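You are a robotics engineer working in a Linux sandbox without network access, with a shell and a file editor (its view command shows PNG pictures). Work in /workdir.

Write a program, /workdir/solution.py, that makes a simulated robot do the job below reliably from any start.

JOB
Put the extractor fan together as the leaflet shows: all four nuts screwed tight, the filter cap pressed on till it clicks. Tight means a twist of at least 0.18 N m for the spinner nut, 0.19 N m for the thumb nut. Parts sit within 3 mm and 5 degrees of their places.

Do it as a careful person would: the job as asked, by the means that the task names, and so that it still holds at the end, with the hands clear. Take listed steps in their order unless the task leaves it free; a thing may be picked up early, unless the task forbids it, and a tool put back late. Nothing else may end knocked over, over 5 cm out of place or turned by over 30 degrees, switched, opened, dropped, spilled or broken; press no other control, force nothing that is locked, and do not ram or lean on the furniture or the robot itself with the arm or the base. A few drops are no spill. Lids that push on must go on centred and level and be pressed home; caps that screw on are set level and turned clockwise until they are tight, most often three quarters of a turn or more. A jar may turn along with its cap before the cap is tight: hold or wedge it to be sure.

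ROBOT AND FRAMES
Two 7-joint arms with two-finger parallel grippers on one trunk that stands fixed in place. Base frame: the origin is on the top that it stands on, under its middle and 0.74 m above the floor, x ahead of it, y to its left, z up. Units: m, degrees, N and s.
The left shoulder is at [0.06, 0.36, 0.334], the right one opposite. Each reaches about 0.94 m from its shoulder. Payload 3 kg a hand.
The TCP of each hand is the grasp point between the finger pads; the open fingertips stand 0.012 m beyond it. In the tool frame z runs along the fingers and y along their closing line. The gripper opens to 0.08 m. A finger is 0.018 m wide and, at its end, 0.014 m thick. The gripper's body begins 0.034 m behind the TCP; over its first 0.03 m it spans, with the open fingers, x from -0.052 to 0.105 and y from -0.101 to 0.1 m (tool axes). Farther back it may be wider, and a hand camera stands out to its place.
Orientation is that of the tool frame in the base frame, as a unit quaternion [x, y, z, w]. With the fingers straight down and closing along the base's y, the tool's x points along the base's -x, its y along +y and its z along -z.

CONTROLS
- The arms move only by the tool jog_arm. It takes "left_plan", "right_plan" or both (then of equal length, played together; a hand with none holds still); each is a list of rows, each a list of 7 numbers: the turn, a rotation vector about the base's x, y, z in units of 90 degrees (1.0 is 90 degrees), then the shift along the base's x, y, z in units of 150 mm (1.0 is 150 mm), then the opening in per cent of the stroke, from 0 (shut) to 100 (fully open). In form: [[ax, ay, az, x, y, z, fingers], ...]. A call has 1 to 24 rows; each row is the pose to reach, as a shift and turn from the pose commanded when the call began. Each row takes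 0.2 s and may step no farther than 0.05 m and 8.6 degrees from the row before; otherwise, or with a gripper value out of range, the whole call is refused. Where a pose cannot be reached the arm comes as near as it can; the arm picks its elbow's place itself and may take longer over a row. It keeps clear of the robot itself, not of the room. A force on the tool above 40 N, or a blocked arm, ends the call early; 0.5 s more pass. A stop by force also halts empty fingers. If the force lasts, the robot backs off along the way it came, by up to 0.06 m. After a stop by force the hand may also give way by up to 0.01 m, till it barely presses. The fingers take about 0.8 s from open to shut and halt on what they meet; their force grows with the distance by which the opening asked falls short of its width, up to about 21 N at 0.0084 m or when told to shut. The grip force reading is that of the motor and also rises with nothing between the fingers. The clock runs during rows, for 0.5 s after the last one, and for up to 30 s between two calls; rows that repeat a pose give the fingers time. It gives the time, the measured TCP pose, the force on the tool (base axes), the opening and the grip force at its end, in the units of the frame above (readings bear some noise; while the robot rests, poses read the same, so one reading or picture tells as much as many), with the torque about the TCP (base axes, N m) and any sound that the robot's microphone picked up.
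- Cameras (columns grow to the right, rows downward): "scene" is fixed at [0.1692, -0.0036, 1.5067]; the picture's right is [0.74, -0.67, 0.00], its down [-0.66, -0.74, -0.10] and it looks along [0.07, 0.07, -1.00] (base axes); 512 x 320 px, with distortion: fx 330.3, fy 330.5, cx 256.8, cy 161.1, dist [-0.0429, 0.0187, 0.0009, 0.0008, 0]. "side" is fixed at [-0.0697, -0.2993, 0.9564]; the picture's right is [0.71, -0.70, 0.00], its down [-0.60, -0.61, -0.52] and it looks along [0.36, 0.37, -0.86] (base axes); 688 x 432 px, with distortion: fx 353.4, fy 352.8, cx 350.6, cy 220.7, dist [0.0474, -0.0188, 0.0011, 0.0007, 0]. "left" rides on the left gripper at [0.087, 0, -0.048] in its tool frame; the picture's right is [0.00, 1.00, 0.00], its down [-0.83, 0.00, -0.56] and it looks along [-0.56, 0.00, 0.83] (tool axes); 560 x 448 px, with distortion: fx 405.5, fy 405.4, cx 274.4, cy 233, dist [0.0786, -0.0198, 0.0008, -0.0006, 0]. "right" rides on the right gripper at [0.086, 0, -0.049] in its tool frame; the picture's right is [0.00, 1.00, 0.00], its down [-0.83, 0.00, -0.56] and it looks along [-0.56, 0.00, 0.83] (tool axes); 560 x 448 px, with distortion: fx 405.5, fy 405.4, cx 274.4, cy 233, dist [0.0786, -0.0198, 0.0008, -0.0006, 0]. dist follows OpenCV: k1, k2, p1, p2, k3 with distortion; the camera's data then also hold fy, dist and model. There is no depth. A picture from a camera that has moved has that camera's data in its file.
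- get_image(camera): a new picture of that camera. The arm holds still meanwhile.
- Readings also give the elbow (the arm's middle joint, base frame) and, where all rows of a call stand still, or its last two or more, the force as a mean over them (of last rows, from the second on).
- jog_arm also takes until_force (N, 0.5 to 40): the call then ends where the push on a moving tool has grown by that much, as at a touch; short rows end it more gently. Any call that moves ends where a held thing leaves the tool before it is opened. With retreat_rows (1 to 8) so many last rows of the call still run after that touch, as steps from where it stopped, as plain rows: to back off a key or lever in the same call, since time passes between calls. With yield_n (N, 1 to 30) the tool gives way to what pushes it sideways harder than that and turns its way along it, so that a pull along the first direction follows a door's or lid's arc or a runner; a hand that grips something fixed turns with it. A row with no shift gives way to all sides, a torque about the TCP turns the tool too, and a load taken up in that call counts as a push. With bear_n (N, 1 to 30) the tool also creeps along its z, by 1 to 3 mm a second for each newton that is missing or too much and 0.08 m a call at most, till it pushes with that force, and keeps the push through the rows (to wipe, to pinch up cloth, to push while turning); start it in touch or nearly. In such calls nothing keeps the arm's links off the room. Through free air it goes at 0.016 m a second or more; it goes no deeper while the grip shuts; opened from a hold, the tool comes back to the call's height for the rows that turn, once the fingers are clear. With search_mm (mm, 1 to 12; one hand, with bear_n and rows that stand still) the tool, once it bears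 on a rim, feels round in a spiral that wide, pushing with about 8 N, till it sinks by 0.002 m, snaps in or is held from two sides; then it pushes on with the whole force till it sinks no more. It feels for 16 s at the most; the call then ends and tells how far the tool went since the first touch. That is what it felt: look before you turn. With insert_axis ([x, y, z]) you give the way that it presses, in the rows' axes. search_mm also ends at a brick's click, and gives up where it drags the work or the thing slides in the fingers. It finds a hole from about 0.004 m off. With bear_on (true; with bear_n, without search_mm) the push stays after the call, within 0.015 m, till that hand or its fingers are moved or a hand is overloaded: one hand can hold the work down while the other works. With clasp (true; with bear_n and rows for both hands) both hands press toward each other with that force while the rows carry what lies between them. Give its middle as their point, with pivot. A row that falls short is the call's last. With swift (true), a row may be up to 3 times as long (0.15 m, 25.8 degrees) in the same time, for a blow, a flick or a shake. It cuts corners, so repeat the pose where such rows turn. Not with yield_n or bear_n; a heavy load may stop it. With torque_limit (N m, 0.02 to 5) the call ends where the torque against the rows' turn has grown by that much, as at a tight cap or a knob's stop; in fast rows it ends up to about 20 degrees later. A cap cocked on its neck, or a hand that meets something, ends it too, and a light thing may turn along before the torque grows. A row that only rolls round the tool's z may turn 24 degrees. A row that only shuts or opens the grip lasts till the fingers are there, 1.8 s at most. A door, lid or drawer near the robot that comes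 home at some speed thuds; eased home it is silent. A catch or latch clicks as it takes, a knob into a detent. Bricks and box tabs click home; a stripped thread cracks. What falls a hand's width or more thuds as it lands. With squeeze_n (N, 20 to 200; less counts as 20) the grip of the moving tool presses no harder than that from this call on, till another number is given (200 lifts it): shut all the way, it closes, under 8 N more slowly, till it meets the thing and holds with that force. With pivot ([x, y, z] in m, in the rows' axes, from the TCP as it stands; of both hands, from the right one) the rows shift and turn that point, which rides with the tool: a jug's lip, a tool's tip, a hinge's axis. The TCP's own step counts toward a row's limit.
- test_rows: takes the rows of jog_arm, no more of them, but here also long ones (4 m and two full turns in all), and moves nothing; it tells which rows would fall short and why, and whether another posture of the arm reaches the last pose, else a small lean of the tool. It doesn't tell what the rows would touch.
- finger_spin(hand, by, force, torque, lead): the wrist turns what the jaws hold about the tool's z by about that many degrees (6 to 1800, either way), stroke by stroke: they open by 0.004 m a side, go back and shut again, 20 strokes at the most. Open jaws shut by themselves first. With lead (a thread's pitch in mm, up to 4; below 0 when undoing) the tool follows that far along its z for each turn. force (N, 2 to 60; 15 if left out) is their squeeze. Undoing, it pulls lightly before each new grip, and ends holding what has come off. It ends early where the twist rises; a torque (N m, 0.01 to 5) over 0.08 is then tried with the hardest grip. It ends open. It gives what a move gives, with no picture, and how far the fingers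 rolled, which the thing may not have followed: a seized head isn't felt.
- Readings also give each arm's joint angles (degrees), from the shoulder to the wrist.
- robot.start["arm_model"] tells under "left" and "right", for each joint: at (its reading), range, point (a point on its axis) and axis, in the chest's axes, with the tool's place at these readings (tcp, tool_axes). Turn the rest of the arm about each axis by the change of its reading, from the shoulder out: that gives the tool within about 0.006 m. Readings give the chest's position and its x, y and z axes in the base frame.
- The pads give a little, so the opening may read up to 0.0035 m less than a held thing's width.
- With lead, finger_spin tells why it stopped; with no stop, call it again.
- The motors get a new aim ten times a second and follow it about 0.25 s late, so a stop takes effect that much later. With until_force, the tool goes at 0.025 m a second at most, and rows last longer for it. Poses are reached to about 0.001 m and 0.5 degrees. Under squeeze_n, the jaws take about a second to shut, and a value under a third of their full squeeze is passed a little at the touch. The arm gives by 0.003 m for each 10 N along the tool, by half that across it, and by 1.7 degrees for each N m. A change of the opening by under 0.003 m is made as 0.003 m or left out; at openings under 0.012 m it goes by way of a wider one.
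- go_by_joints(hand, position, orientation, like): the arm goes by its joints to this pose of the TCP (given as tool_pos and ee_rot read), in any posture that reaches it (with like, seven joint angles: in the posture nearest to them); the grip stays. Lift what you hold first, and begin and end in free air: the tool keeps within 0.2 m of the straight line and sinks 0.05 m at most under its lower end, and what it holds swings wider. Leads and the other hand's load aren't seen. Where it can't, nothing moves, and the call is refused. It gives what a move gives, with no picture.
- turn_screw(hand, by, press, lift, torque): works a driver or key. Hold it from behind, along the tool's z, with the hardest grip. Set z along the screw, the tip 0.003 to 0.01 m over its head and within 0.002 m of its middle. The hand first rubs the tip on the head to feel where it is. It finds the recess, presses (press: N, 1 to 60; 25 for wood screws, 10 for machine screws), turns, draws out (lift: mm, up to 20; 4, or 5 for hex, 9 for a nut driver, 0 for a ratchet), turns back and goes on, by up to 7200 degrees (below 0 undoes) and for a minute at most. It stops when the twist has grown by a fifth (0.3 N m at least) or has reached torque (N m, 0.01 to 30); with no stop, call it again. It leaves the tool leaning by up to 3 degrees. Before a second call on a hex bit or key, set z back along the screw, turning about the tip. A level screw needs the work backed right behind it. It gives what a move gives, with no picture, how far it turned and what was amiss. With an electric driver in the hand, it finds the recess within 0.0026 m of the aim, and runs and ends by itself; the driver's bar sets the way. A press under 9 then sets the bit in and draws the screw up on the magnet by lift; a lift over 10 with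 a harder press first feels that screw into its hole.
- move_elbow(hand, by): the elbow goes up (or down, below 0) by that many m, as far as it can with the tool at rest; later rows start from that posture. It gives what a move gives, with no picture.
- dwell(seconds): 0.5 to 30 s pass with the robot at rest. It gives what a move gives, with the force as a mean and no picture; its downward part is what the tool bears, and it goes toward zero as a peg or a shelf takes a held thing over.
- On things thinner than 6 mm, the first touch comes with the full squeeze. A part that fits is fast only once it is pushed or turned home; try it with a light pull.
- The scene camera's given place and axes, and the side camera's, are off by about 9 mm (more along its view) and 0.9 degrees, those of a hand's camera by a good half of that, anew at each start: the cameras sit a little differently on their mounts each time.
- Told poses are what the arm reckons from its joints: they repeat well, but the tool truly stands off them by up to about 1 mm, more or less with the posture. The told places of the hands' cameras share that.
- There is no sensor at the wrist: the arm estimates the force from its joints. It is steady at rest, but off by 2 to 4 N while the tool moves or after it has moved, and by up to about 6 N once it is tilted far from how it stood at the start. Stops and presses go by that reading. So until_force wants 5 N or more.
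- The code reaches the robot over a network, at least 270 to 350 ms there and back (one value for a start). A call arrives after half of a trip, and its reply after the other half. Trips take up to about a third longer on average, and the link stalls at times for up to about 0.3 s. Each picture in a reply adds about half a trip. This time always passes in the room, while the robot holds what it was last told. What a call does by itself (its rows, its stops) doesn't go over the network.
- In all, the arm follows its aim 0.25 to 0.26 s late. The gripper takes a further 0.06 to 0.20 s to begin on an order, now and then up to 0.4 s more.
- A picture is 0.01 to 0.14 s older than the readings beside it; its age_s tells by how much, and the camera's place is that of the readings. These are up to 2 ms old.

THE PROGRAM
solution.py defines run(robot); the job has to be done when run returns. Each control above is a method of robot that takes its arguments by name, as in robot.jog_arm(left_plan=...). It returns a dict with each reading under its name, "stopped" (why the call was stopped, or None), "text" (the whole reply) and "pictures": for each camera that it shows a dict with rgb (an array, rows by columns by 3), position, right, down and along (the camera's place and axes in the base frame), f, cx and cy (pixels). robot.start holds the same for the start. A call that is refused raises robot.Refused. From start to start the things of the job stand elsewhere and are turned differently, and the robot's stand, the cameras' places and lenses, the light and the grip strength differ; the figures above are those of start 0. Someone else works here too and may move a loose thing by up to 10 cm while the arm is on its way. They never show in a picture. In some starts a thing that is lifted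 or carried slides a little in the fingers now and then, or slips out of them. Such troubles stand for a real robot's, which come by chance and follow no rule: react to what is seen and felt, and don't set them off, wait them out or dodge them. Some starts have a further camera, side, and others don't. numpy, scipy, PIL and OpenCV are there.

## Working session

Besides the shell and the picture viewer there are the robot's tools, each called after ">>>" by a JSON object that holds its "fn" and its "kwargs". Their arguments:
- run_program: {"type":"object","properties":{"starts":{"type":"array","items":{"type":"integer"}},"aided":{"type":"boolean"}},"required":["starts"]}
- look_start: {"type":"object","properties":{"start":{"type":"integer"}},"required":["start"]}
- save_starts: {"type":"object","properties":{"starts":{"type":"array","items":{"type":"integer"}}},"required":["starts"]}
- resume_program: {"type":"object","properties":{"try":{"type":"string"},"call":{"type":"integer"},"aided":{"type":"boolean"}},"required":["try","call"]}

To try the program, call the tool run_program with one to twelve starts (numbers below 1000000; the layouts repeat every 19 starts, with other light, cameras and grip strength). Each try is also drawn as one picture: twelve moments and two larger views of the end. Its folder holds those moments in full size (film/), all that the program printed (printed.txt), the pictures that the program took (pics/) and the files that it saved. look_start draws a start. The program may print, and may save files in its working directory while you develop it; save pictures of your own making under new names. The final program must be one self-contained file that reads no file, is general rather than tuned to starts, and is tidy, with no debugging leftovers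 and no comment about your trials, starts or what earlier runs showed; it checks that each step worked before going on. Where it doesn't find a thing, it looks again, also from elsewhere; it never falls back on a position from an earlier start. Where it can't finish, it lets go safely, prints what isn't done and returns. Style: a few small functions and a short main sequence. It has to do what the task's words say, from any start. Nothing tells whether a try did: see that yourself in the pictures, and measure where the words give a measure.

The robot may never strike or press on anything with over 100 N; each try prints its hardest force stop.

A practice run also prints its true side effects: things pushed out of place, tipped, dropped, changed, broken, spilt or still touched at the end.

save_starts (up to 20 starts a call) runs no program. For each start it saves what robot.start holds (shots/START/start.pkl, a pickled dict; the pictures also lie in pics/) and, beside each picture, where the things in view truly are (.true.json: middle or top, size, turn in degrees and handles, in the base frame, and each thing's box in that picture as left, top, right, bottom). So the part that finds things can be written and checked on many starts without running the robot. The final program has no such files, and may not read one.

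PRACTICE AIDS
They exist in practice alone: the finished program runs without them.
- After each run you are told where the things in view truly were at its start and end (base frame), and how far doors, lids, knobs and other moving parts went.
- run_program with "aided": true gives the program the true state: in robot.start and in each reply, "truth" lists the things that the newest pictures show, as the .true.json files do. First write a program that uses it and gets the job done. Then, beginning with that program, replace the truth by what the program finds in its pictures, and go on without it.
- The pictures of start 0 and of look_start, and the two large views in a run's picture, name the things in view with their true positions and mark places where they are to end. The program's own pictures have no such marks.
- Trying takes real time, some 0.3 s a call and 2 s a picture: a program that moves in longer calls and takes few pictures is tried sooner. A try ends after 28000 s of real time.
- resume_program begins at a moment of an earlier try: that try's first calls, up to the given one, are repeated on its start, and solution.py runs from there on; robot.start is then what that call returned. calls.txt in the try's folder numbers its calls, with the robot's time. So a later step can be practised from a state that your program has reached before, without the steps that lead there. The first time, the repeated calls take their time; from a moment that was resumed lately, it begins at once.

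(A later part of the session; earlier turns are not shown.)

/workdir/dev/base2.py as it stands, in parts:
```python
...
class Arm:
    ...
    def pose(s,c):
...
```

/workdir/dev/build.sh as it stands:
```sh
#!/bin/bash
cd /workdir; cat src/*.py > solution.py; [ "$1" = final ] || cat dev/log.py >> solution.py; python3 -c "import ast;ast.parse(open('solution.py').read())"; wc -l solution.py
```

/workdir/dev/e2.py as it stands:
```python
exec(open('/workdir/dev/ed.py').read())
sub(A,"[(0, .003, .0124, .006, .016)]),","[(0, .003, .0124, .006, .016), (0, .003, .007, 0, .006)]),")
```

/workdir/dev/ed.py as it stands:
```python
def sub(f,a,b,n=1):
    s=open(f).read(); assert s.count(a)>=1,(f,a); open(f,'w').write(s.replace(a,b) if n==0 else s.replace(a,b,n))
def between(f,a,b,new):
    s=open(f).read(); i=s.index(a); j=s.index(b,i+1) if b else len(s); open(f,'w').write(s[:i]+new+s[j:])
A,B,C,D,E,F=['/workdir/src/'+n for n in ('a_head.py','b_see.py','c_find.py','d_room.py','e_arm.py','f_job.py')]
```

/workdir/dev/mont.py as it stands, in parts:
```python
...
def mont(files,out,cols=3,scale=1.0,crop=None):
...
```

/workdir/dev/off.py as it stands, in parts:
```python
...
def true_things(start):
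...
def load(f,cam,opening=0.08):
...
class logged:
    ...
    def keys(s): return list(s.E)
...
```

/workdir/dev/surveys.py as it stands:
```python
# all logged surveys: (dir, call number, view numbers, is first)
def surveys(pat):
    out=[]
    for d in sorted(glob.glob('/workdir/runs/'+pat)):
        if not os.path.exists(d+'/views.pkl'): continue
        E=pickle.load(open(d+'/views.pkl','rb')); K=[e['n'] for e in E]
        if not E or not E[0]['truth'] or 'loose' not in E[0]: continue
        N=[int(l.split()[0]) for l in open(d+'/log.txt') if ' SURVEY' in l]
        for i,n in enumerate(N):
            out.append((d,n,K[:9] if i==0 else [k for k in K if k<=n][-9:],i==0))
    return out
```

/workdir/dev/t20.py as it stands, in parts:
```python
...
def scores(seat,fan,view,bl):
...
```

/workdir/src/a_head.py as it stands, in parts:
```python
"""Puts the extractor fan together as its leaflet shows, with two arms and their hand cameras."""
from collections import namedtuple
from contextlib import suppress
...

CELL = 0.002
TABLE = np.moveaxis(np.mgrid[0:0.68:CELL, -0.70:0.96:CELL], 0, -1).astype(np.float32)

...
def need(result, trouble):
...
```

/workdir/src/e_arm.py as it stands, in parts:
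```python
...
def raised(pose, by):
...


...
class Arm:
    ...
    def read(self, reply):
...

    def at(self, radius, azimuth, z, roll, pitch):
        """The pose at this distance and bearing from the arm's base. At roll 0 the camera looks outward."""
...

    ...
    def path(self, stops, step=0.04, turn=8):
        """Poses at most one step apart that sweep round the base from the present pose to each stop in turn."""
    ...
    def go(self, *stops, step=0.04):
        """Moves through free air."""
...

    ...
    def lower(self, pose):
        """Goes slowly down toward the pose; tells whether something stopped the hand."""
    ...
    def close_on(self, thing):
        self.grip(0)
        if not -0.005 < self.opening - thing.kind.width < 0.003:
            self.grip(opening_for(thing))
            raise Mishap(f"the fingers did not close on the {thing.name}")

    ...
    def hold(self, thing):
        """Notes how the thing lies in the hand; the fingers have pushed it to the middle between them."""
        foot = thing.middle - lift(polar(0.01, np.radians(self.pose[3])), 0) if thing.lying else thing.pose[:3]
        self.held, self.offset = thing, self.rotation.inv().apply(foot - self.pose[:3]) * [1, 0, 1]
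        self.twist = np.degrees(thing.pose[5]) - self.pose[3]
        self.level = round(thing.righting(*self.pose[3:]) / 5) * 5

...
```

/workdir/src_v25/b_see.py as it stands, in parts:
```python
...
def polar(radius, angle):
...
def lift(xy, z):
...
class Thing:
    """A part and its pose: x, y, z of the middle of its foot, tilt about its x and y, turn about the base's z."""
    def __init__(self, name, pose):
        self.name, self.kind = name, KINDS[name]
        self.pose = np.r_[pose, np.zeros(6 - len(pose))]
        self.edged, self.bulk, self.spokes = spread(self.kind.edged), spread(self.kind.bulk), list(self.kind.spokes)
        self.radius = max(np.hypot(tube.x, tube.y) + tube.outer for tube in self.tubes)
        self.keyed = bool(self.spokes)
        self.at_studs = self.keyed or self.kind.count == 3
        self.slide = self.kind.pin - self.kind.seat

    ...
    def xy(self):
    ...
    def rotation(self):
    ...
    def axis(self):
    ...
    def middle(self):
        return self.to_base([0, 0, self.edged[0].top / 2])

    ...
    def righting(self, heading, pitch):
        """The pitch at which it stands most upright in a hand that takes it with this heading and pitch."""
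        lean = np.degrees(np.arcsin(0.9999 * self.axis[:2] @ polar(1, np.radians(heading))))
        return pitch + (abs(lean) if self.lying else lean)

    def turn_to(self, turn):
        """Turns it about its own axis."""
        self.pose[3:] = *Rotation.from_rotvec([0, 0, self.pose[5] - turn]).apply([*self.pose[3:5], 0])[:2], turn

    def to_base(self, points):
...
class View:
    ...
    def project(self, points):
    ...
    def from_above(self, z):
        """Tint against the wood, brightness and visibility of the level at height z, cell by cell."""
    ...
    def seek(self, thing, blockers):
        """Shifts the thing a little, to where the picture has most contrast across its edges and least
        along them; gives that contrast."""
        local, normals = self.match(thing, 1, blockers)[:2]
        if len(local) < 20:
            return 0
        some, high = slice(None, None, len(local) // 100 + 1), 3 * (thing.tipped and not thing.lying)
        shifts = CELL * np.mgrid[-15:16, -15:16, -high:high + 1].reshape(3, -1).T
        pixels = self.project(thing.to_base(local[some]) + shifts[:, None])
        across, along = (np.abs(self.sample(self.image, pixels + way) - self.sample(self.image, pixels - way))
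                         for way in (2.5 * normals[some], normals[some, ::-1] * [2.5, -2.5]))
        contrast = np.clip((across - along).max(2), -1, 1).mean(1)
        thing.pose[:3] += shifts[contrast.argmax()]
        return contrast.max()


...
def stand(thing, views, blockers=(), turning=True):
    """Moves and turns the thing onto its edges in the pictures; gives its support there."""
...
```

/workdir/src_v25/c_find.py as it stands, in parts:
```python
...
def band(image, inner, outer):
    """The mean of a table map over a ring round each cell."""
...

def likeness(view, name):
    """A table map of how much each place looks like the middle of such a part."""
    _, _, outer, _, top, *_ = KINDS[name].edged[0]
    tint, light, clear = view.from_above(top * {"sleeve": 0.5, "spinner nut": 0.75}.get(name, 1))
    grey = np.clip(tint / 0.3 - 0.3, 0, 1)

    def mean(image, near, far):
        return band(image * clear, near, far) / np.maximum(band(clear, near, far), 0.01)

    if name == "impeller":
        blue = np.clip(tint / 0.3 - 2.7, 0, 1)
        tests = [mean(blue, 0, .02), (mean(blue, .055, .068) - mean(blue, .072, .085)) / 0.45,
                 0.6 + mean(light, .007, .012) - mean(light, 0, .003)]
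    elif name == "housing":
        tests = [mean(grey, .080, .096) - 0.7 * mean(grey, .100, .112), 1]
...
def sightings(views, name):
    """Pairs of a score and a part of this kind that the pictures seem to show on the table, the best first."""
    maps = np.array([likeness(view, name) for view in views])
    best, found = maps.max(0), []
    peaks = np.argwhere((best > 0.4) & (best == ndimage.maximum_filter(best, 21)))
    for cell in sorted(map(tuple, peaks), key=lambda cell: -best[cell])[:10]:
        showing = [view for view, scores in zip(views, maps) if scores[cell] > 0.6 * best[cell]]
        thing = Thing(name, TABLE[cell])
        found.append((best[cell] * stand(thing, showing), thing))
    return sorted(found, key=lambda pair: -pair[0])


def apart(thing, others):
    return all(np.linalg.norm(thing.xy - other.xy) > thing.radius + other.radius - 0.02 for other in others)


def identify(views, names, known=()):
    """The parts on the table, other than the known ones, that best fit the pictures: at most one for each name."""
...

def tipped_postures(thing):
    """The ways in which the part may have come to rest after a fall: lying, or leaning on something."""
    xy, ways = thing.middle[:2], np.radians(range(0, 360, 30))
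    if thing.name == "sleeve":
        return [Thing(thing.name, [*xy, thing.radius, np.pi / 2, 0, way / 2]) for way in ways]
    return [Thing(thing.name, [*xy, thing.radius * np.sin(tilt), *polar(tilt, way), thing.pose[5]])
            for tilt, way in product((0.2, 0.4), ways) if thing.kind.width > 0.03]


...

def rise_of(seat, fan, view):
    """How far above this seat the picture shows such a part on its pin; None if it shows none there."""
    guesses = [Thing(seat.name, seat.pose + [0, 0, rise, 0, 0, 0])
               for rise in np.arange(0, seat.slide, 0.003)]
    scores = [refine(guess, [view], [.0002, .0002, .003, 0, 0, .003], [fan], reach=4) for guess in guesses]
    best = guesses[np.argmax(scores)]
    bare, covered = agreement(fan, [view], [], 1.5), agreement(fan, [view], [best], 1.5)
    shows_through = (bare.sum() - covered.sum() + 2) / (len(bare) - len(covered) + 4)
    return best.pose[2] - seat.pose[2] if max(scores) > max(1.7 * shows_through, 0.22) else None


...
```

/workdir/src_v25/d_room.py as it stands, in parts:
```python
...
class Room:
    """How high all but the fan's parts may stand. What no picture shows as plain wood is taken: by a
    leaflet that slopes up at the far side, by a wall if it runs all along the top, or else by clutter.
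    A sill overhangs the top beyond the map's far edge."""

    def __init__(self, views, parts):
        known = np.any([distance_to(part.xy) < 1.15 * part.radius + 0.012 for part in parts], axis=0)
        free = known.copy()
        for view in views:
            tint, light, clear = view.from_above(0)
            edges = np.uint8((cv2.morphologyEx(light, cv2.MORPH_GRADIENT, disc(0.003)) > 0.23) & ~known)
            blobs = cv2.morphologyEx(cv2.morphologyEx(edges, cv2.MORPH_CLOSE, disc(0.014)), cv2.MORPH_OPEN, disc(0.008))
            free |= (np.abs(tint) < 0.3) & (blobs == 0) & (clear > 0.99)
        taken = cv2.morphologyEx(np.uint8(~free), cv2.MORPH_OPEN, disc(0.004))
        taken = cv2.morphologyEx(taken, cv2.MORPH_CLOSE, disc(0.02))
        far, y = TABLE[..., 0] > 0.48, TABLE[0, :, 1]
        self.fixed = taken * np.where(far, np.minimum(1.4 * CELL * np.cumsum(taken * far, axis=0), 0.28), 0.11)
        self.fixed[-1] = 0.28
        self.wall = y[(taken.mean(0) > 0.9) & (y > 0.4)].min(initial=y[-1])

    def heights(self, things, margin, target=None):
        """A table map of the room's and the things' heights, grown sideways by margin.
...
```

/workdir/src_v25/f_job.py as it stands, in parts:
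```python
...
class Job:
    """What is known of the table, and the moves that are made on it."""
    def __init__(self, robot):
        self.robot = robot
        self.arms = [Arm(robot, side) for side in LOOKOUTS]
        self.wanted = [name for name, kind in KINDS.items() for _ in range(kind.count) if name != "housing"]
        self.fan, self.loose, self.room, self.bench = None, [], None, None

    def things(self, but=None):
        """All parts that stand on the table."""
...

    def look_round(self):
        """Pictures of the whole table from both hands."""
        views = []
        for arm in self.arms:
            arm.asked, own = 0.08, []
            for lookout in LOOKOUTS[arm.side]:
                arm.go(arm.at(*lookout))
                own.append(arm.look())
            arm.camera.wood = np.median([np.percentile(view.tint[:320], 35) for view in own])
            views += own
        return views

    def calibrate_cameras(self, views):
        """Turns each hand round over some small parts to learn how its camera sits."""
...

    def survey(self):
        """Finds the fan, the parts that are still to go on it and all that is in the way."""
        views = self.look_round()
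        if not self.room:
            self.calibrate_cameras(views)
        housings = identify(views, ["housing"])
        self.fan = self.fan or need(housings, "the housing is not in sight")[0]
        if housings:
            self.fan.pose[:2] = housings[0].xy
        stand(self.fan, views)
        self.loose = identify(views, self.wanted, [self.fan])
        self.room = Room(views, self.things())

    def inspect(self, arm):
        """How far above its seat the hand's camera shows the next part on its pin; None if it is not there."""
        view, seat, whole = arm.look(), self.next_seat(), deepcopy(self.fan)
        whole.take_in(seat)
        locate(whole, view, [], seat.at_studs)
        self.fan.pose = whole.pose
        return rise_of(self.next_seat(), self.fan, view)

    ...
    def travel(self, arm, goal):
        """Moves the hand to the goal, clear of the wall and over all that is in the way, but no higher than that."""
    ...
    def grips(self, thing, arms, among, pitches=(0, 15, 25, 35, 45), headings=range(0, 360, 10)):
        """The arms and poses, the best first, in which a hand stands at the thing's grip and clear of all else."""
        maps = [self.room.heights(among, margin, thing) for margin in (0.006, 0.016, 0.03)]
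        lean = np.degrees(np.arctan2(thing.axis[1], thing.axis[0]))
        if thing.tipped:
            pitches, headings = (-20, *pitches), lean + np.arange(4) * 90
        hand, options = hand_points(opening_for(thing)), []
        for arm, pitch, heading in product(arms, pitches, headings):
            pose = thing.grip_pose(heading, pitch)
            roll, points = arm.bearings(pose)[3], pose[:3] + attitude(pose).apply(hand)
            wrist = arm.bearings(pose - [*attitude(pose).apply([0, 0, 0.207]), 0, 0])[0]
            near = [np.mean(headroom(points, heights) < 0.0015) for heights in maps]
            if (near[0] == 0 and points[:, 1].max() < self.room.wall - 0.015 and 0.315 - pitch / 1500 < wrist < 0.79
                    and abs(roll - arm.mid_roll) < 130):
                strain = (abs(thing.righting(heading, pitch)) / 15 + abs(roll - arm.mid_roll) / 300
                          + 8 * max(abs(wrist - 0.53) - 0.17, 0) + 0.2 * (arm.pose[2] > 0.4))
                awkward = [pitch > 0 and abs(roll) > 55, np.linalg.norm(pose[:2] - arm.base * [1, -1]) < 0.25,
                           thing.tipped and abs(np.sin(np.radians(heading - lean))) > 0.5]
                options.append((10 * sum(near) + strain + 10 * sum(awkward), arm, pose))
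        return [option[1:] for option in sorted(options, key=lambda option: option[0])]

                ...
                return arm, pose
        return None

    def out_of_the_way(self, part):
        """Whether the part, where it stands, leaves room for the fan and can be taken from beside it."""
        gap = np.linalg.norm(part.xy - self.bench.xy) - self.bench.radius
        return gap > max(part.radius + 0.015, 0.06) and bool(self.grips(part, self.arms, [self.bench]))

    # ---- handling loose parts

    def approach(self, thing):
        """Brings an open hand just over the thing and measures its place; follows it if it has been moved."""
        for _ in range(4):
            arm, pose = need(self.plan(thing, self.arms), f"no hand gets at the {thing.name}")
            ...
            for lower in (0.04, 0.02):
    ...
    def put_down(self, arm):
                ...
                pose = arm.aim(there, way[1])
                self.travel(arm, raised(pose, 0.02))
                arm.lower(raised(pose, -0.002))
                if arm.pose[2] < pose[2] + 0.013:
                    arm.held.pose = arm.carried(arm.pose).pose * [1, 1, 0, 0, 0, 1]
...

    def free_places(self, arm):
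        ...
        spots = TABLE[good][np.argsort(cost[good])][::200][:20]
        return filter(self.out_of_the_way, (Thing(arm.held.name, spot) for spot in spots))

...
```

```bash
cd /workdir; grep -v '  \. \|test:' runs/025_start74/log.txt | head -30 | cut -c1-420; echo; awk '$1>=330 && $1<=372' runs/025_start81/log.txt | grep 'PLAN\|LOC\|MISHAP' | cut -c1-150 | head -14
```

```text
  54  118.1 SURVEY [('housing', [0.266, 0.453]), ('grille', [0.346, 0.738]), ('filter', [0.203, -0.042]), ('impeller', [0.336, 0.187]), ('sleeve', [0.425, 0.432]), ('sleeve', [0.431, 0.366]), ('cap', [0.521, 0.597]), ('sleeve', [0.586, 0.617]), ('spinner nut', [0.467, 0.069]), ('thumb nut', [0.206, 0.226]), ('thumb nut', [0.48, -0.0]), ('thumb nut', [0.377, -0.138])] wall 0.894 [array([ 0.0019,  0.0002, -0.0028,  0.0
  55  118.1 PLAN filter ('left', array([  0.427, -70.476,   0.021, -49.524,   0.   ]))
  58  156.8 LOC filter [ 0.2036 -0.0432 -0.    ] sup 0.54 n 671  err [ 0.6 -0.2] dz 0.5 tilt 0
  60  158.7 LOC filter [ 0.2031 -0.0431 -0.    ] sup 0.37 n 771  err [ 0.1 -0.1] dz 0.5 tilt 0
  62  166.1    l jog_ {'until_force': 8} [ 0.2035 -0.043   0.0214] w 0.0671 F [-0.9, -0.4, 0.4] q [ 40  26  23 145 -43  15 -18] 
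  65  169.3 PLAN filter ('left', array([  0.475, -81.29 ,   0.021,   1.29 ,   0.   ]))
  67  176.1    l jog_ {'until_force': 8} [ 0.1322 -0.1094  0.0213] w 0.0488 F [-1.0, -1.3, 4.7] q [ 57  28  19 138 -32  17  24] 
  70  181.0 PLAN sleeve None
  70  181.0 MISHAP no hand gets at the sleeve
  91  219.1 SURVEY [('housing', [0.266, 0.453]), ('grille', [0.346, 0.738]), ('filter', [0.132, -0.109]), ('impeller', [0.336, 0.187]), ('sleeve', [0.431, 0.365]), ('cap', [0.521, 0.597]), ('sleeve', [0.425, 0.432]), ('thumb nut', [0.206, 0.227]), ('sleeve', [0.586, 0.617]), ('spinner nut', [0.467, 0.069]), ('thumb nut', [0.377, -0.138]), ('thumb nut', [0.481, 0.0])] wall 0.894 [array([ 0.0019,  0.0002, -0.0028,  0.0
  91  219.1 PLAN sleeve None
  91  219.1 MISHAP no hand gets at the sleeve
 109  278.4 SURVEY [('housing', [0.266, 0.453]), ('grille', [0.346, 0.738]), ('filter', [0.132, -0.109]), ('impeller', [0.336, 0.187]), ('sleeve', [0.431, 0.365]), ('cap', [0.521, 0.597]), ('sleeve', [0.586, 0.617]), ('sleeve', [0.425, 0.432]), ('thumb nut', [0.206, 0.226]), ('spinner nut', [0.467, 0.069]), ('thumb nut', [0.481, 0.0]), ('thumb nut', [0.377, -0.137])] wall 0.894 [array([ 0.0019,  0.0002, -0.0028,  0.0
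 109  278.4 PLAN sleeve None
 109  278.4 MISHAP no hand gets at the sleeve
 127  336.9 SURVEY [('housing', [0.266, 0.453]), ('grille', [0.346, 0.739]), ('filter', [0.132, -0.109]), ('impeller', [0.336, 0.187]), ('sleeve', [0.431, 0.365]), ('sleeve', [0.425, 0.432]), ('cap', [0.521, 0.597]), ('sleeve', [0.586, 0.617]), ('thumb nut', [0.481, 0.0]), ('thumb nut', [0.206, 0.227]), ('spinner nut', [0.467, 0.069]), ('thumb nut', [0.377, -0.138])] wall 0.894 [array([ 0.0019,  0.0002, -0.0028,  0.0
 127  336.9 PLAN sleeve None
 127  336.9 MISHAP no hand gets at the sleeve
 145  392.5 SURVEY [('housing', [0.266, 0.453]), ('grille', [0.346, 0.739]), ('filter', [0.132, -0.109]), ('impeller', [0.336, 0.187]), ('sleeve', [0.43, 0.365]), ('sleeve', [0.425, 0.432]), ('cap', [0.52, 0.597]), ('sleeve', [0.586, 0.617]), ('thumb nut', [0.206, 0.226]), ('spinner nut', [0.467, 0.069]), ('thumb nut', [0.377, -0.138]), ('thumb nut', [0.481, 0.0])] wall 0.894 [array([ 0.0019,  0.0002, -0.0028,  0.010
 145  392.5 PLAN sleeve None
 145  392.5 MISHAP no hand gets at the sleeve
 163  448.2 SURVEY [('housing', [0.266, 0.453]), ('grille', [0.346, 0.739]), ('filter', [0.132, -0.108]), ('impeller', [0.336, 0.187]), ('sleeve', [0.431, 0.365]), ('sleeve', [0.425, 0.432]), ('sleeve', [0.586, 0.617]), ('cap', [0.521, 0.597]), ('thumb nut', [0.206, 0.227]), ('thumb nut', [0.481, 0.0]), ('spinner nut', [0.467, 0.069]), ('thumb nut', [0.377, -0.138])] wall 0.894 [array([ 0.0019,  0.0002, -0.0028,  0.0
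 163  448.2 PLAN sleeve None
 163  448.2 MISHAP no hand gets at the sleeve
 181  504.5 SURVEY [('housing', [0.266, 0.453]), ('grille', [0.346, 0.739]), ('filter', [0.132, -0.108]), ('impeller', [0.336, 0.187]), ('sleeve', [0.431, 0.365]), ('sleeve', [0.425, 0.432]), ('cap', [0.52, 0.597]), ('sleeve', [0.586, 0.617]), ('thumb nut', [0.206, 0.227]), ('spinner nut', [0.467, 0.069]), ('thumb nut', [0.481, -0.0]), ('thumb nut', [0.377, -0.138])] wall 0.894 [array([ 0.0019,  0.0002, -0.0028,  0.0
 181  504.5 PLAN sleeve None
 181  504.5 MISHAP no hand gets at the sleeve
 199  559.0 SURVEY [('housing', [0.266, 0.453]), ('grille', [0.346, 0.739]), ('filter', [0.132, -0.109]), ('impeller', [0.336, 0.187]), ('sleeve', [0.43, 0.366]), ('cap', [0.521, 0.597]), ('sleeve', [0.586, 0.617]), ('sleeve', [0.425, 0.432]), ('spinner nut', [0.467, 0.069]), ('thumb nut', [0.206, 0.227]), ('thumb nut', [0.481, 0.0]), ('thumb nut', [0.377, -0.138])] wall 0.894 [array([ 0.0019,  0.0002, -0.0028,  0.01
 199  559.0 PLAN sleeve None
 199  559.0 MISHAP no hand gets at the sleeve

 330  847.1 LOC thumb nut [ 0.2761 -0.1383 -0.0044] sup 0.43 n 157  err [ 0.1 -0.3] dz 0.0 tilt 0
 335  855.1 PLAN thumb nut ('left', array([  0.543, -66.552,   0.019, -23.448,  15.   ]))
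 340  864.1 PLAN thumb nut ('left', array([  0.543, -66.575,   0.019, -23.425,  15.   ]))
 342  866.5 LOC thumb nut [ 0.2765 -0.1376 -0.0049] sup 0.52 n 111  err [0.5 0.4] dz -0.0 tilt 0
 344  868.4 LOC thumb nut [ 0.2763 -0.138  -0.0049] sup 0.46 n 156  err [ 0.3 -0. ] dz -0.0 tilt 0
 349  876.9 PLAN thumb nut ('left', array([  0.543, -66.552,   0.019, -23.448,  15.   ]))
 354  886.0 PLAN thumb nut ('left', array([  0.544, -66.531,   0.019, -23.469,  15.   ]))
 356  888.2 LOC thumb nut [ 0.2768 -0.1387  0.0036] sup 0.53 n 111  err [-0.2  0.3] dz -0.0 tilt 0
 358  890.2 LOC thumb nut [ 0.2767 -0.1386  0.0036] sup 0.40 n 157  err [-0.3  0.4] dz 0.0 tilt 0
 363  898.8 PLAN thumb nut ('left', array([  0.543, -66.552,   0.019, -23.448,  15.   ]))
 367  907.9 MISHAP no upright hand gets at the thumb nut
```

```bash
cd /workdir; cat > dev/t32.py <<'E'
exec(open('/workdir/dev/off.py').read()); exec(open('/workdir/dev/surveys.py').read())
class Rb: start=pickle.load(open('/workdir/shots/0/start.pkl','rb'))
ims=[]
for pat,idx in (('025_start74',0),('025_start81',2)):
    d,n,ks,first=surveys(pat)[idx]; V=logged(d); views=[V[k] for k in ks]
    job=Job(Rb); job.look_round=lambda:views; job.calibrate_cameras=lambda v:None; job.wanted=views[0].e['wanted']; job.survey()
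    H=job.room.heights(job.things(),0); im=cv2.applyColorMap(np.uint8(np.clip(np.sqrt(H/0.28)*255,0,255)),cv2.COLORMAP_TURBO)[::-1,::-1]
    ims.append(np.ascontiguousarray(im))
    print([(p.name,p.xy.round(2).tolist(),len(g),g and int(g[0][1][4])) for p in job.loose for g in [job.grips(p,job.arms,job.things())] if not g or g[0][1][4]])
    if idx==0: ims+= [cv2.resize(v.shot['rgb'][...,::-1],(415,340)) for v in (views[0],views[4])]
cv2.imwrite('tmp/a.png',np.vstack([ims[0],np.hstack(ims[1:3]),ims[3]]))
E
python3 dev/t32.py
```

```text
[('sleeve', [0.59, 0.62], 0, []), ('thumb nut', [0.21, 0.23], 126, 35)]
[]
```

View /workdir/tmp/a.png

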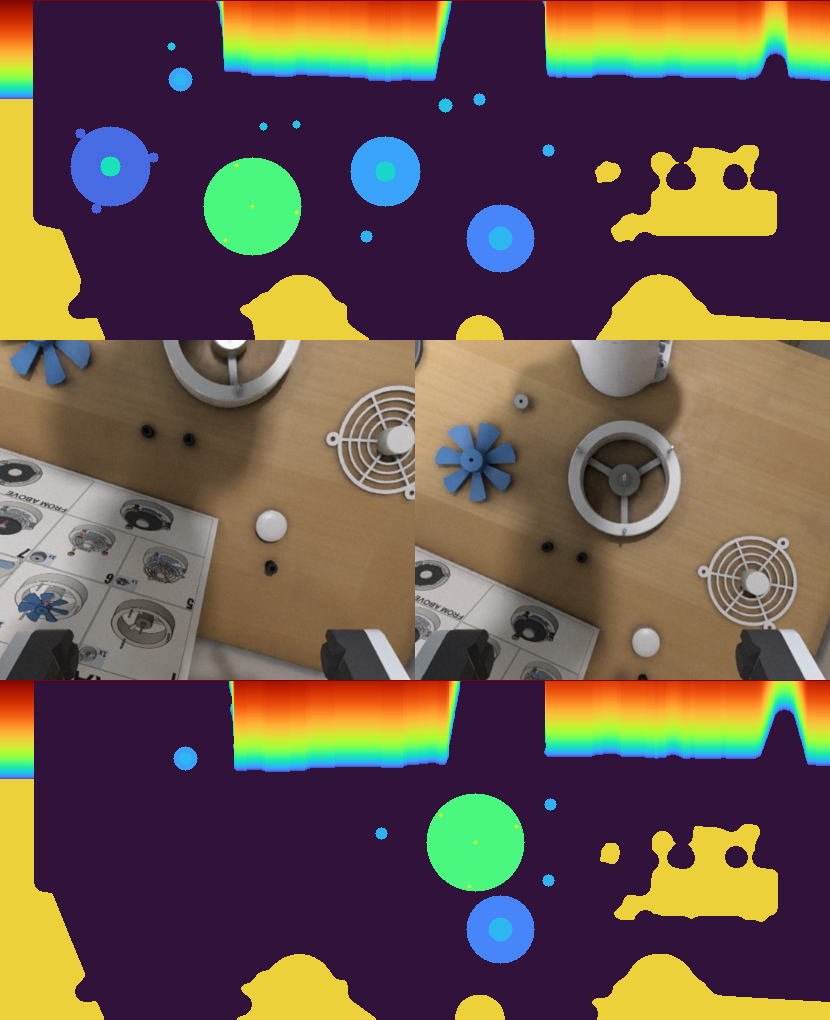

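```bash
cd /workdir; grep "PLAN sleeve" runs/021_start55/log.txt | cut -c1-120; grep -h "force on the tool\|blocked" runs/02[2-4]*/log.txt | grep -v "as much as was asked" | cut -c1-220 | head -5; ls shots/17/ shots/17/pics 2>/dev/null; python3 - <<'E'
exec(open('/workdir/dev/off.py').read())
V=logged('runs/025_start74'); K=V.keys()
ims=[]
for k in (K[0],K[3],K[1],K[7]):
    v=V[k]; im=np.ascontiguousarray(v.shot['rgb'][...,::-1])
    for x,z,c in ((0.68,0,(0,0,255)),(0.70,0,(0,255,0)),(0.74,0,(255,0,0))):
        for u in v.project(np.array([[x,y,z] for y in np.arange(-.6,.9,.02)])): cv2.circle(im,tuple(map(int,u)),1,c,-1)
    ims.append(im)
mont(ims,'tmp/a.png',2)
E
```

```text
 147  467.3 PLAN sleeve ('left', array([  0.371,   0.936,   0.019, -40.936,   0.   ]))
 148  467.3 PLAN sleeve ('left', array([  0.371,   0.936,   0.019, -40.936,   0.   ]))
 157  480.6 PLAN sleeve ('left', array([  0.508, -61.406,   0.065, -48.594,   0.   ]))
 167  499.0 PLAN sleeve ('left', array([  0.372,  11.184,   0.019, -51.184,   0.   ]))
 168  499.0 PLAN sleeve ('left', array([  0.372,  11.184,   0.019, -51.184,   0.   ]))
 177  514.9 PLAN sleeve ('left', array([  0.355, -62.746,   0.065, -47.254,   0.   ]))
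 186  530.7 PLAN sleeve ('left', array([  0.586,  26.019,   0.019, -76.019,   0.   ]))
 187  530.7 PLAN sleeve ('left', array([  0.586,  26.019,   0.019, -76.019,   0.   ]))
 197  550.5 PLAN sleeve ('left', array([  0.443, -44.67 ,   0.065, -45.33 ,   0.   ]))
 109  287.6    r jog_  [ 0.6304 -0.1065  0.0395] w 0.0243 F [-0.3, 0.9, 0.1] q [ 13  40  11 109 -13  33 -28] ['stopped in row 18 (right hand): the force on the tool passed its limit at 40 N (the readings are from after t
 109  287.6 MISHAP the right arm did not get through: stopped in row 18 (right hand): the force on the tool passed its limit at 40 N (the readings are from after the stop); the commanded pose is now the measured one
 110  288.8    r jog_  [ 0.6211 -0.1074  0.044 ] w 0.0243 F [1.0, -0.5, -1.2] q [ 12  39  12 109 -12  37 -30] ['stopped in row 2 (right hand): the force on the tool passed its limit at 40 N (the readings are from after t
 110  288.8 MISHAP the right arm did not get through: stopped in row 2 (right hand): the force on the tool passed its limit at 40 N (the readings are from after the stop); the commanded pose is now the measured one
 111  290.4    r jog_  [ 0.6081 -0.1096  0.0507] w 0.0243 F [-2.7, 1.9, -3.9] q [ 12  38  12 108 -10  42 -30] ['stopped in row 2 (right hand): the force on the tool passed its limit at 55 N (the readings are from after t
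shots/17/:
pics
start.pkl

shots/17/pics:
000_left.json
000_left.png
000_left.true.json
000_right.json
000_right.png
000_right.true.json
000_scene.json
000_scene.png
000_scene.true.json
000_side.json
000_side.png
000_side.true.json
```

View /workdir/tmp/a.png

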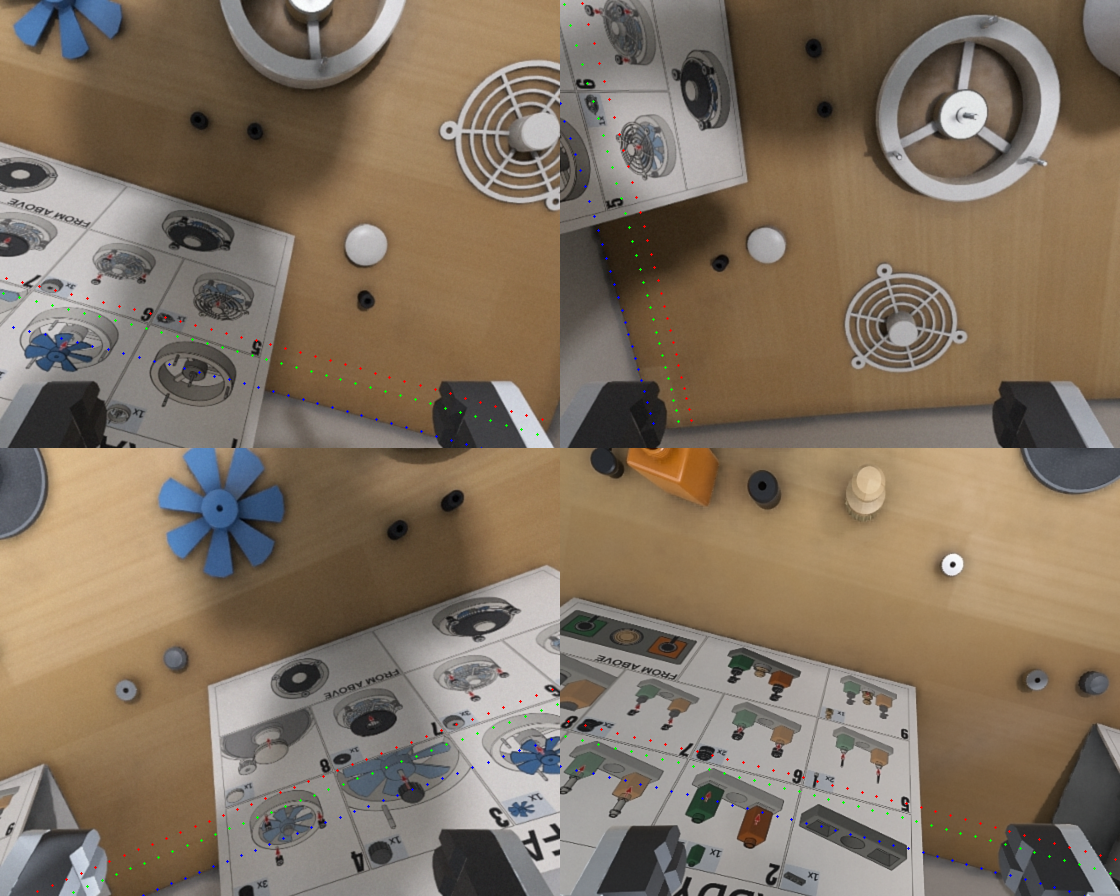

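```bash
cd /workdir; f=$(grep -l "passed its limit" runs/02[2-4]*/log.txt); echo $f; for x in $f; do awk '$1>=104 && $1<=109' $x | grep PLAN | cut -c1-150; done; python3 - <<'E'
exec(open('/workdir/dev/off.py').read())
ims=[]
for s in (17,4,8,12):
    for c in ('scene','side'):
        f=f'shots/{s}/pics/000_{c}.png'
        if os.path.exists(f):
            im=cv2.resize(cv2.imread(f),(560,350)); cv2.putText(im,f'{s}',(4,20),0,.7,(0,0,255),2); ims.append(im)
mont(ims[:6],'tmp/a.png',2)
E
```

```text
runs/023_start66/log.txt
 105  277.1 PLAN thumb nut ('right', array([ 0.522, 52.472,  0.016, 47.528,  0.   ]))
 108  282.8 PLAN thumb nut ('right', array([ 0.63 , 23.39 ,  0.016, 36.61 ,  0.   ]))
```

View /workdir/tmp/a.png

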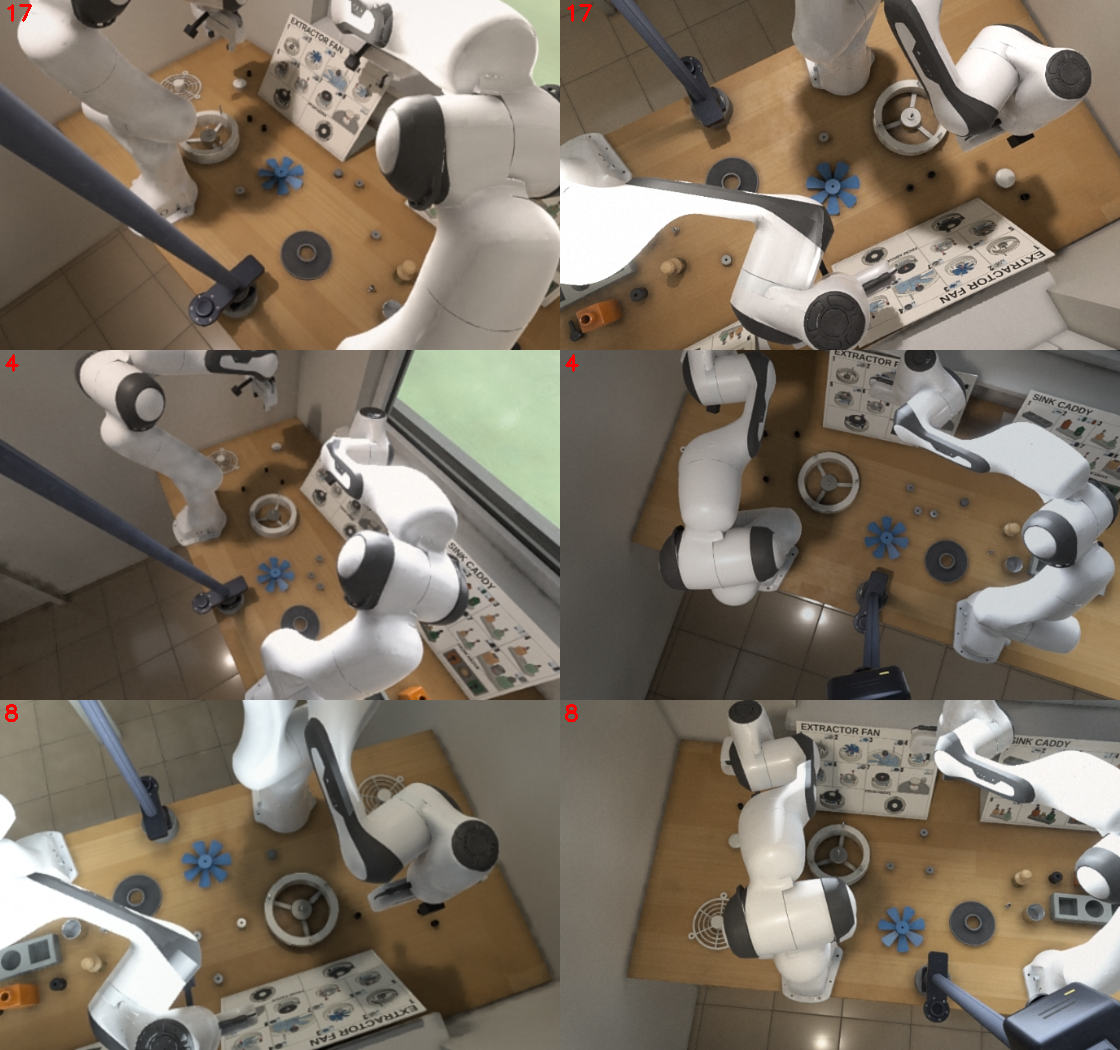

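```bash
cd /workdir; cat > dev/t33.py <<'E'
exec(open('/workdir/dev/off.py').read())
TABLE = np.moveaxis(np.mgrid[0:0.84:CELL, -0.70:0.96:CELL], 0, -1).astype(np.float32)
for s in [f'021_start{k}' for k in (46,49,50,51,52,53,54,55,56,57,59,60)]+[f'019_start{k}' for k in (42,43,44,45,47,48)]:
    V=logged(f'runs/{s}'); K=V.keys(); views=[V[k] for k in K[:9]]
    T=true_things(int(s.split('start')[1])); R=Room(views,T); x=TABLE[:,0,0]; y=TABLE[0,:,1]
    far=(R.fixed>0)&(x>0.48)[:,None]; edge=x[far.argmax(0)]
    leaf=y[(edge<0.6)&(y<0.7)&(y>-0.1)]
    print(int(s.split('start')[1])%19,'wall',round(R.wall,2),'edge',edge[(y>0.62)&(y<0.76)][::17].round(3),'leaflet y',leaf.min().round(2),leaf.max().round(2),'x',np.median(edge[(y>0.2)&(y<0.4)]).round(3),'far parts',[(t.name[:3],t.xy.round(2).tolist()) for t in T if t.xy[0]>0.52])
E
python3 dev/t33.py
```

```text
8 wall 0.89 edge [0.744 0.742 0.742 0.742 0.742] leaflet y 0.02 0.46 x 0.52 far parts []
11 wall 0.89 edge [0.73  0.742 0.742 0.74  0.74 ] leaflet y 0.14 0.57 x 0.524 far parts [('thu', [0.59, -0.0]), ('cap', [0.54, 0.69])]
12 wall 0.79 edge [0.742 0.742 0.742 0.742 0.742] leaflet y -0.06 0.38 x 0.524 far parts []
13 wall 0.79 edge [0.744 0.744 0.744 0.742 0.734] leaflet y -0.04 0.4 x 0.532 far parts []
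14 wall 0.79 edge [0.742 0.744 0.744 0.742 0.72 ] leaflet y 0.02 0.46 x 0.53 far parts []
15 wall 0.89 edge [0.812 0.742 0.742 0.742 0.686] leaflet y 0.05 0.49 x 0.5 far parts []
16 wall 0.79 edge [0.742 0.742 0.74  0.74  0.73 ] leaflet y 0.01 0.45 x 0.512 far parts []
17 wall 0.89 edge [0.744 0.744 0.744 0.744 0.702] leaflet y 0.07 0.51 x 0.526 far parts [('sle', [0.59, 0.62])]
18 wall 0.79 edge [0.74  0.74  0.74  0.74  0.644] leaflet y -0.09 0.36 x 0.492 far parts [('sle', [0.56, 0.52])]
0 wall 0.79 edge [0.742 0.742 0.742 0.742 0.712] leaflet y 0.02 0.46 x 0.524 far parts []
2 wall 0.79 edge [0.742 0.742 0.742 0.742 0.696] leaflet y 0.02 0.46 x 0.532 far parts [('thu', [0.54, -0.18])]
3 wall 0.69 edge [0.744 0.744 0.726 0.482 0.482] leaflet y -0.1 0.7 x 0.738 far parts []
4 wall 0.79 edge [0.74  0.74  0.74  0.74  0.642] leaflet y -0.1 0.33 x 0.492 far parts []
5 wall 0.88 edge [0.744 0.744 0.744 0.744 0.652] leaflet y 0.05 0.49 x 0.506 far parts [('sle', [0.52, 0.68]), ('cap', [0.52, 0.59])]
6 wall 0.74 edge [0.736 0.742 0.742 0.74  0.482] leaflet y -0.07 0.38 x 0.522 far parts [('cap', [0.59, 0.56])]
7 wall 0.69 edge [0.736 0.742 0.482 0.482 0.482] leaflet y -0.1 0.7 x 0.742 far parts [('cap', [0.53, 0.44])]
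9 wall 0.79 edge [0.742 0.742 0.742 0.742 0.652] leaflet y 0.02 0.48 x 0.522 far parts []
10 wall 0.79 edge [0.742 0.742 0.742 0.602 0.594] leaflet y -0.04 0.41 x 0.524 far parts []
```

```bash
cd /workdir; cat > dev/e3.py <<'E'
exec(open('/workdir/dev/ed.py').read())
sub(A,"from collections import namedtuple","from collections import Counter, namedtuple")
sub(A,"np.mgrid[0:0.68:CELL,","np.mgrid[0:0.73:CELL,")
sub(A,'''
CELL = 0.002''','''# The tilts, in degrees, at which a part may come to rest after a fall; the big ones only lean on something.
TILTS = {"housing": [], "spinner nut": [90], "sleeve": [90], "thumb nut": [57, 90],
         **dict.fromkeys(["impeller", "grille", "filter", "cap"], [11, 23])}

CELL = 0.002''')
sub(B,"        self.keyed = bool(self.spokes)\n","        self.small, self.keyed = self.radius < 0.02, bool(self.spokes)\n")
sub(B,"self.to_base([0, 0, self.edged[0].top / 2])","self.to_base([0, 0, (self.edged[0].bottom + self.edged[0].top) / 2])")
between(B,"        lean = np.degrees(np.arcsin(0.9999","\n    def turn_to","        return pitch + np.degrees(np.arcsin(0.9999 * self.axis[:2] @ polar(1, np.radians(heading))))\n")
sub(C,"def likeness(view, name):",'''def greyness(tint):
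    return np.clip(tint / 0.3 - 0.3, 0, 1)


def peaks(scores, least):
    """The cells of a table map's peaks, the highest first."""
    cells = np.argwhere((scores > least) & (scores == ndimage.maximum_filter(scores, 21)))
    return sorted(map(tuple, cells), key=lambda cell: -scores[cell])


def lumps(views, bare):
    """Places on once bare wood where the pictures agree that something small stands or lies."""
    total = seen = 0
    for view in views:
        tint, _, clear = view.from_above(0.012)
        grey, whole = greyness(tint), band(clear, 0, 0.026) > 0.9
        total, seen = total + whole * (band(grey, 0, 0.009) - band(grey, 0.018, 0.026)), seen + whole
    return [TABLE[cell] for cell in peaks(bare * total / (seen + 0.2), 0.55)]


def likeness(view, name):''')
sub(C,"    grey = np.clip(tint / 0.3 - 0.3, 0, 1)\n\n    def mean","    grey = greyness(tint)\n\n    def mean")
between(C,"    peaks = np.argwhere((best","        showing =","    for cell in peaks(best, 0.4)[:10]:\n")
sub(C,"    return all(np.linalg.norm(thing.xy - other.xy) > thing.radius + other.radius - 0.02 for other in others)",
"    return all(np.linalg.norm(thing.xy - other.xy) > max(thing.radius + other.radius - 0.02, 0.015) for other in others)")
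between(C,"def tipped_postures(thing):","def rise_of",'''def with_fallen(parts, names, spots, fan):
    """The parts, less small ones that are at none of the spots, and with missing small ones at the spots left over."""
    parts = [part for part in parts if not part.small or any(np.linalg.norm(part.xy - spot) < 0.02 for spot in spots)]
    for name in (Counter(names) - Counter(part.name for part in parts)).elements():
        guesses = [Thing(name, spot) for spot in spots]
        parts += [guess for guess in guesses if guess.small and apart(guess, [fan, *parts])][:1]
    return parts


def tipped_postures(thing):
    """The ways in which the part may have come to rest after a fall."""
    for tilt, way in product(np.radians(TILTS[thing.name]), np.radians(range(0, 360, 15 if thing.small else 30))):
        z = max(tube.outer * np.sin(tilt) - tube.bottom * np.cos(tilt) for tube in thing.tubes)
        yield Thing(thing.name, [*thing.middle[:2], z, *polar(tilt, way), thing.pose[5]])


def locate(thing, view, blockers, turning=True):
    """Measures how the thing stands, even if it has been moved or has tipped; gives its support there."""
    doubt = 0.07 if thing.small else 0.2
    best = stand(thing, [view], blockers, turning) - doubt * thing.tipped
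    if best < 0.48:
        upright = deepcopy(thing)
        upright.pose[2:5] = 0
        view.seek(upright, blockers)
        tipped = sorted(tipped_postures(thing), key=lambda guess: -view.seek(guess, blockers))
        for guess in [upright, *tipped[:8 if thing.small else 3]]:
            fit = stand(guess, [view], blockers, turning) - doubt * guess.tipped
            if fit > max(best + 0.03, 0.3) and (guess is upright or guess.axis[2] < 0.99 or guess.pose[2] > 0.008):
                best, thing.pose = fit, guess.pose
    return best


''')
sub(B,"3 * (thing.tipped and not thing.lying)","3 * (thing.tipped and not thing.small)")
sub(D,"    A sill overhangs the top beyond the map's far edge.","    Beyond the map's far edge is another wall, whose window sill overhangs the top.")
sub(D,"        self.fixed[-1] = 0.28\n","")
sub(D,"initial=y[-1])\n","initial=y[-1])\n        self.fixed[(TABLE[..., 0] > 0.68) & (y < self.wall - 0.3)] = self.fixed[-1] = 0.28\n")
between(E,"        foot = thing.middle - lift(","        self.twist =","        self.held, self.offset = thing, self.rotation.inv().apply(thing.pose[:3] - self.pose[:3]) * [1, 0, 1]\n")
sub(E,"        if not -0.005 < self.opening - thing.kind.width < 0.003:","        if not -0.005 - 0.007 * thing.lying < self.opening - thing.kind.width < 0.003 + 0.003 * thing.lying:")
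sub(F,"        self.fan, self.loose, self.room, self.bench = None, [], None, None\n","        self.loose, self.fan, self.room, self.bare, self.bench = [], None, None, None, None\n")
sub(F,'''    def look_round(self):
        """Pictures of the whole table from both hands."""''','''    def look_round(self, aside=0):
        """Pictures of the whole table from both hands, from their lookouts or from beside them."""''')
sub(F,"arm.go(arm.at(*lookout))","arm.go(arm.at(*np.add(lookout, aside)))")
between(F,"    def survey(self):","    def inspect(",'''    def find_parts(self, views):
        """Finds the fan and the parts that are still to go on it; tells whether all are there."""
        for housing in identify(views, ["housing"]):
            self.fan = self.fan or housing
            self.fan.pose[:2] = housing.xy
        if self.fan:
            stand(self.fan, views)
            self.loose = identify(views, self.wanted, [self.fan])
        if self.bare is not None:
            self.loose = with_fallen(self.loose, self.wanted, lumps(views, self.bare), self.fan)
        return len(self.loose) == len(self.wanted)

    def survey(self):
        """Finds the parts and all that is in the way; looks again from elsewhere if a part is missing."""
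        views = self.look_round()
        if not self.room:
            self.calibrate_cameras(views)
        complete = self.find_parts(views)
        if not complete:
            views += self.look_round(aside=(0.03, -8, -0.04, 0, 0))
            complete = self.find_parts(views)
        need(self.fan, "the housing is not in sight")
        self.room = Room(views, self.things())
        if complete and self.bare is None:
            self.bare = self.room.fixed == 0

''')
between(F,"                strain = (abs(thing.righting","        return [option[1:]",'''                tilt = abs(thing.righting(heading, pitch))
                strain = (tilt / 15 + 3 * (tilt > 1) + abs(roll - arm.mid_roll) / 300
                          + 8 * max(abs(wrist - 0.53) - 0.17, 0) + 0.2 * (arm.pose[2] > 0.4))
                awkward = [pitch > 0 and abs(roll) > 55, np.linalg.norm(pose[:2] - arm.base * [1, -1]) < 0.25,
                           thing.tipped and abs(np.sin(np.radians(heading - lean))) > 0.5]
                options.append((10 * sum(near) + strain + 10 * sum(awkward), arm, pose))
''')
between(F,"    def out_of_the_way(self, part):","    # ---- handling loose",'''    def out_of_the_way(self, part, others=(), **choices):
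        """Whether the part, where it stands, leaves room for the fan and can be taken from beside it."""
        gap = np.linalg.norm(part.xy - self.bench.xy) - self.bench.radius
        return gap > max(part.radius + 0.015, 0.06) and self.grips(part, self.arms, [self.bench, *others], **choices)

''')
sub(F,"        return filter(self.out_of_the_way, (Thing(arm.held.name, spot) for spot in spots))",
"""        places = (Thing(arm.held.name, spot) for spot in spots)
        return (place for place in places if self.out_of_the_way(place, self.things(), pitches=[0]))""")
sub(F,"self.travel(arm, raised(pose, 0.02))\n                arm.lower(raised(pose, -0.002))\n                if arm.pose[2] < pose[2] + 0.013:","self.travel(arm, raised(pose, 0.025))\n                arm.lower(raised(pose, -0.002))\n                if arm.pose[2] < pose[2] + 0.02:")
E
python3 dev/e3.py; bash dev/build.sh; cat dev/drop.py; cat dev/t27.py
```

```text
1148 solution.py


# ======== practice only: lets go of loads on the way, to exercise the recovery
_DROP=dict(p=%P%,only=%ONLY%,wanted=%WANTED%)
_dropped=set(); _rng=[None]
_travel=Job.travel
def _travel2(self,arm,goal):
    _rng[0]=_rng[0] or np.random.default_rng(int(abs(self.robot.start['left_tool_pos'][0])*1e4)+int(self.robot.start['pictures']['left']['rgb'].sum())%1000)
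    key=arm.held and (arm.held.name,len(self.wanted))
    if key and key not in _dropped and self.bench and np.linalg.norm(self.fan.xy-self.bench.xy)<0.02 and (not _DROP['only'] or key[0] in _DROP['only']):
        _dropped.add(key)
        if _rng[0].random()<_DROP['p']:
            go=arm.go
            def go2(*stops,step=0.04):
                del arm.go
                poses=arm.path(stops,step); k=max(3,int(len(poses)*_rng[0].uniform(0.15,0.85)))
                if k>20: arm.go(*poses[:k-20],step=step)
                rows=arm.plan_of(arm.rows(poses[max(k-20,0):k+2]))
                for r in list(rows.values())[0][-4:]: r[-1]=min(100,(arm.held.kind.width+0.012)/0.0008)
                _log('INDUCED drop',key)
                arm.read(arm.robot.jog_arm(**rows)); arm.grip(0)
            arm.go=go2
    return _travel(self,arm,goal)
Job.travel=_travel2
if _DROP['wanted']:
    def _reorder(s,r,again):
        for n in _DROP['wanted']: s.wanted.remove(n)
        s.wanted[:0]=_DROP['wanted']
    _wrap(Job,'set_up',_reorder)
    _wrap(Job,'fit',lambda s,r,again: len(s.wanted)<=11-len(_DROP['wanted']) and s.wanted.clear())
exec(open('/workdir/dev/off.py').read())
import time,re,collections
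out=collections.defaultdict(list); rng=np.random.default_rng(0)
for s in sys.argv[1:]:
    V=logged(f'runs/{s}'); L=open(f'runs/{s}/log.txt').read()
    for n,name in re.findall(r'^ *(\d+) +[\d.]+ LOC ([a-z ]+) \[',L,re.M):
        if name=='housing': continue
        v=V[int(n)]; loose=[Thing(a,p) for a,p in v.e['loose']]
        th=min((t for t in loose if t.name==name),key=lambda t:np.linalg.norm(t.xy-v.tcp[:2]))
        T=[t for t in v.e['truth'] if NAME.get(t['name'])==name]
        if not T: continue
        T=min(T,key=lambda t:np.linalg.norm(th.xy-t['centre'][:2])); c=np.array(T['centre'][:2])
        if name=='grille': c-=polar(0.0095,np.radians(T['yaw']+90))
        d0=np.linalg.norm(th.xy-c)
        bl=[t for t in loose if t is not th]+[Thing('housing',v.e['fan'])]
        t0=time.time(); ok=locate(th,v,bl); dt=time.time()-t0; sup=support(th,[v],bl); err=np.linalg.norm(th.xy-c)
        out[name].append((float(round(sup,2)),round(dt,1)))
        if th.tipped or d0>0.01 or err>0.004 or not ok: print(s,n,name,ok,th.pose,f'sup {sup:.2f} d0 {d0*1000:.1f} err {err*1000:.1f} tilt',T['tilt'],flush=True)
for k in out: print(k,len(out[k]),sorted(out[k])[:8],max(b for a,b in out[k]))
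```

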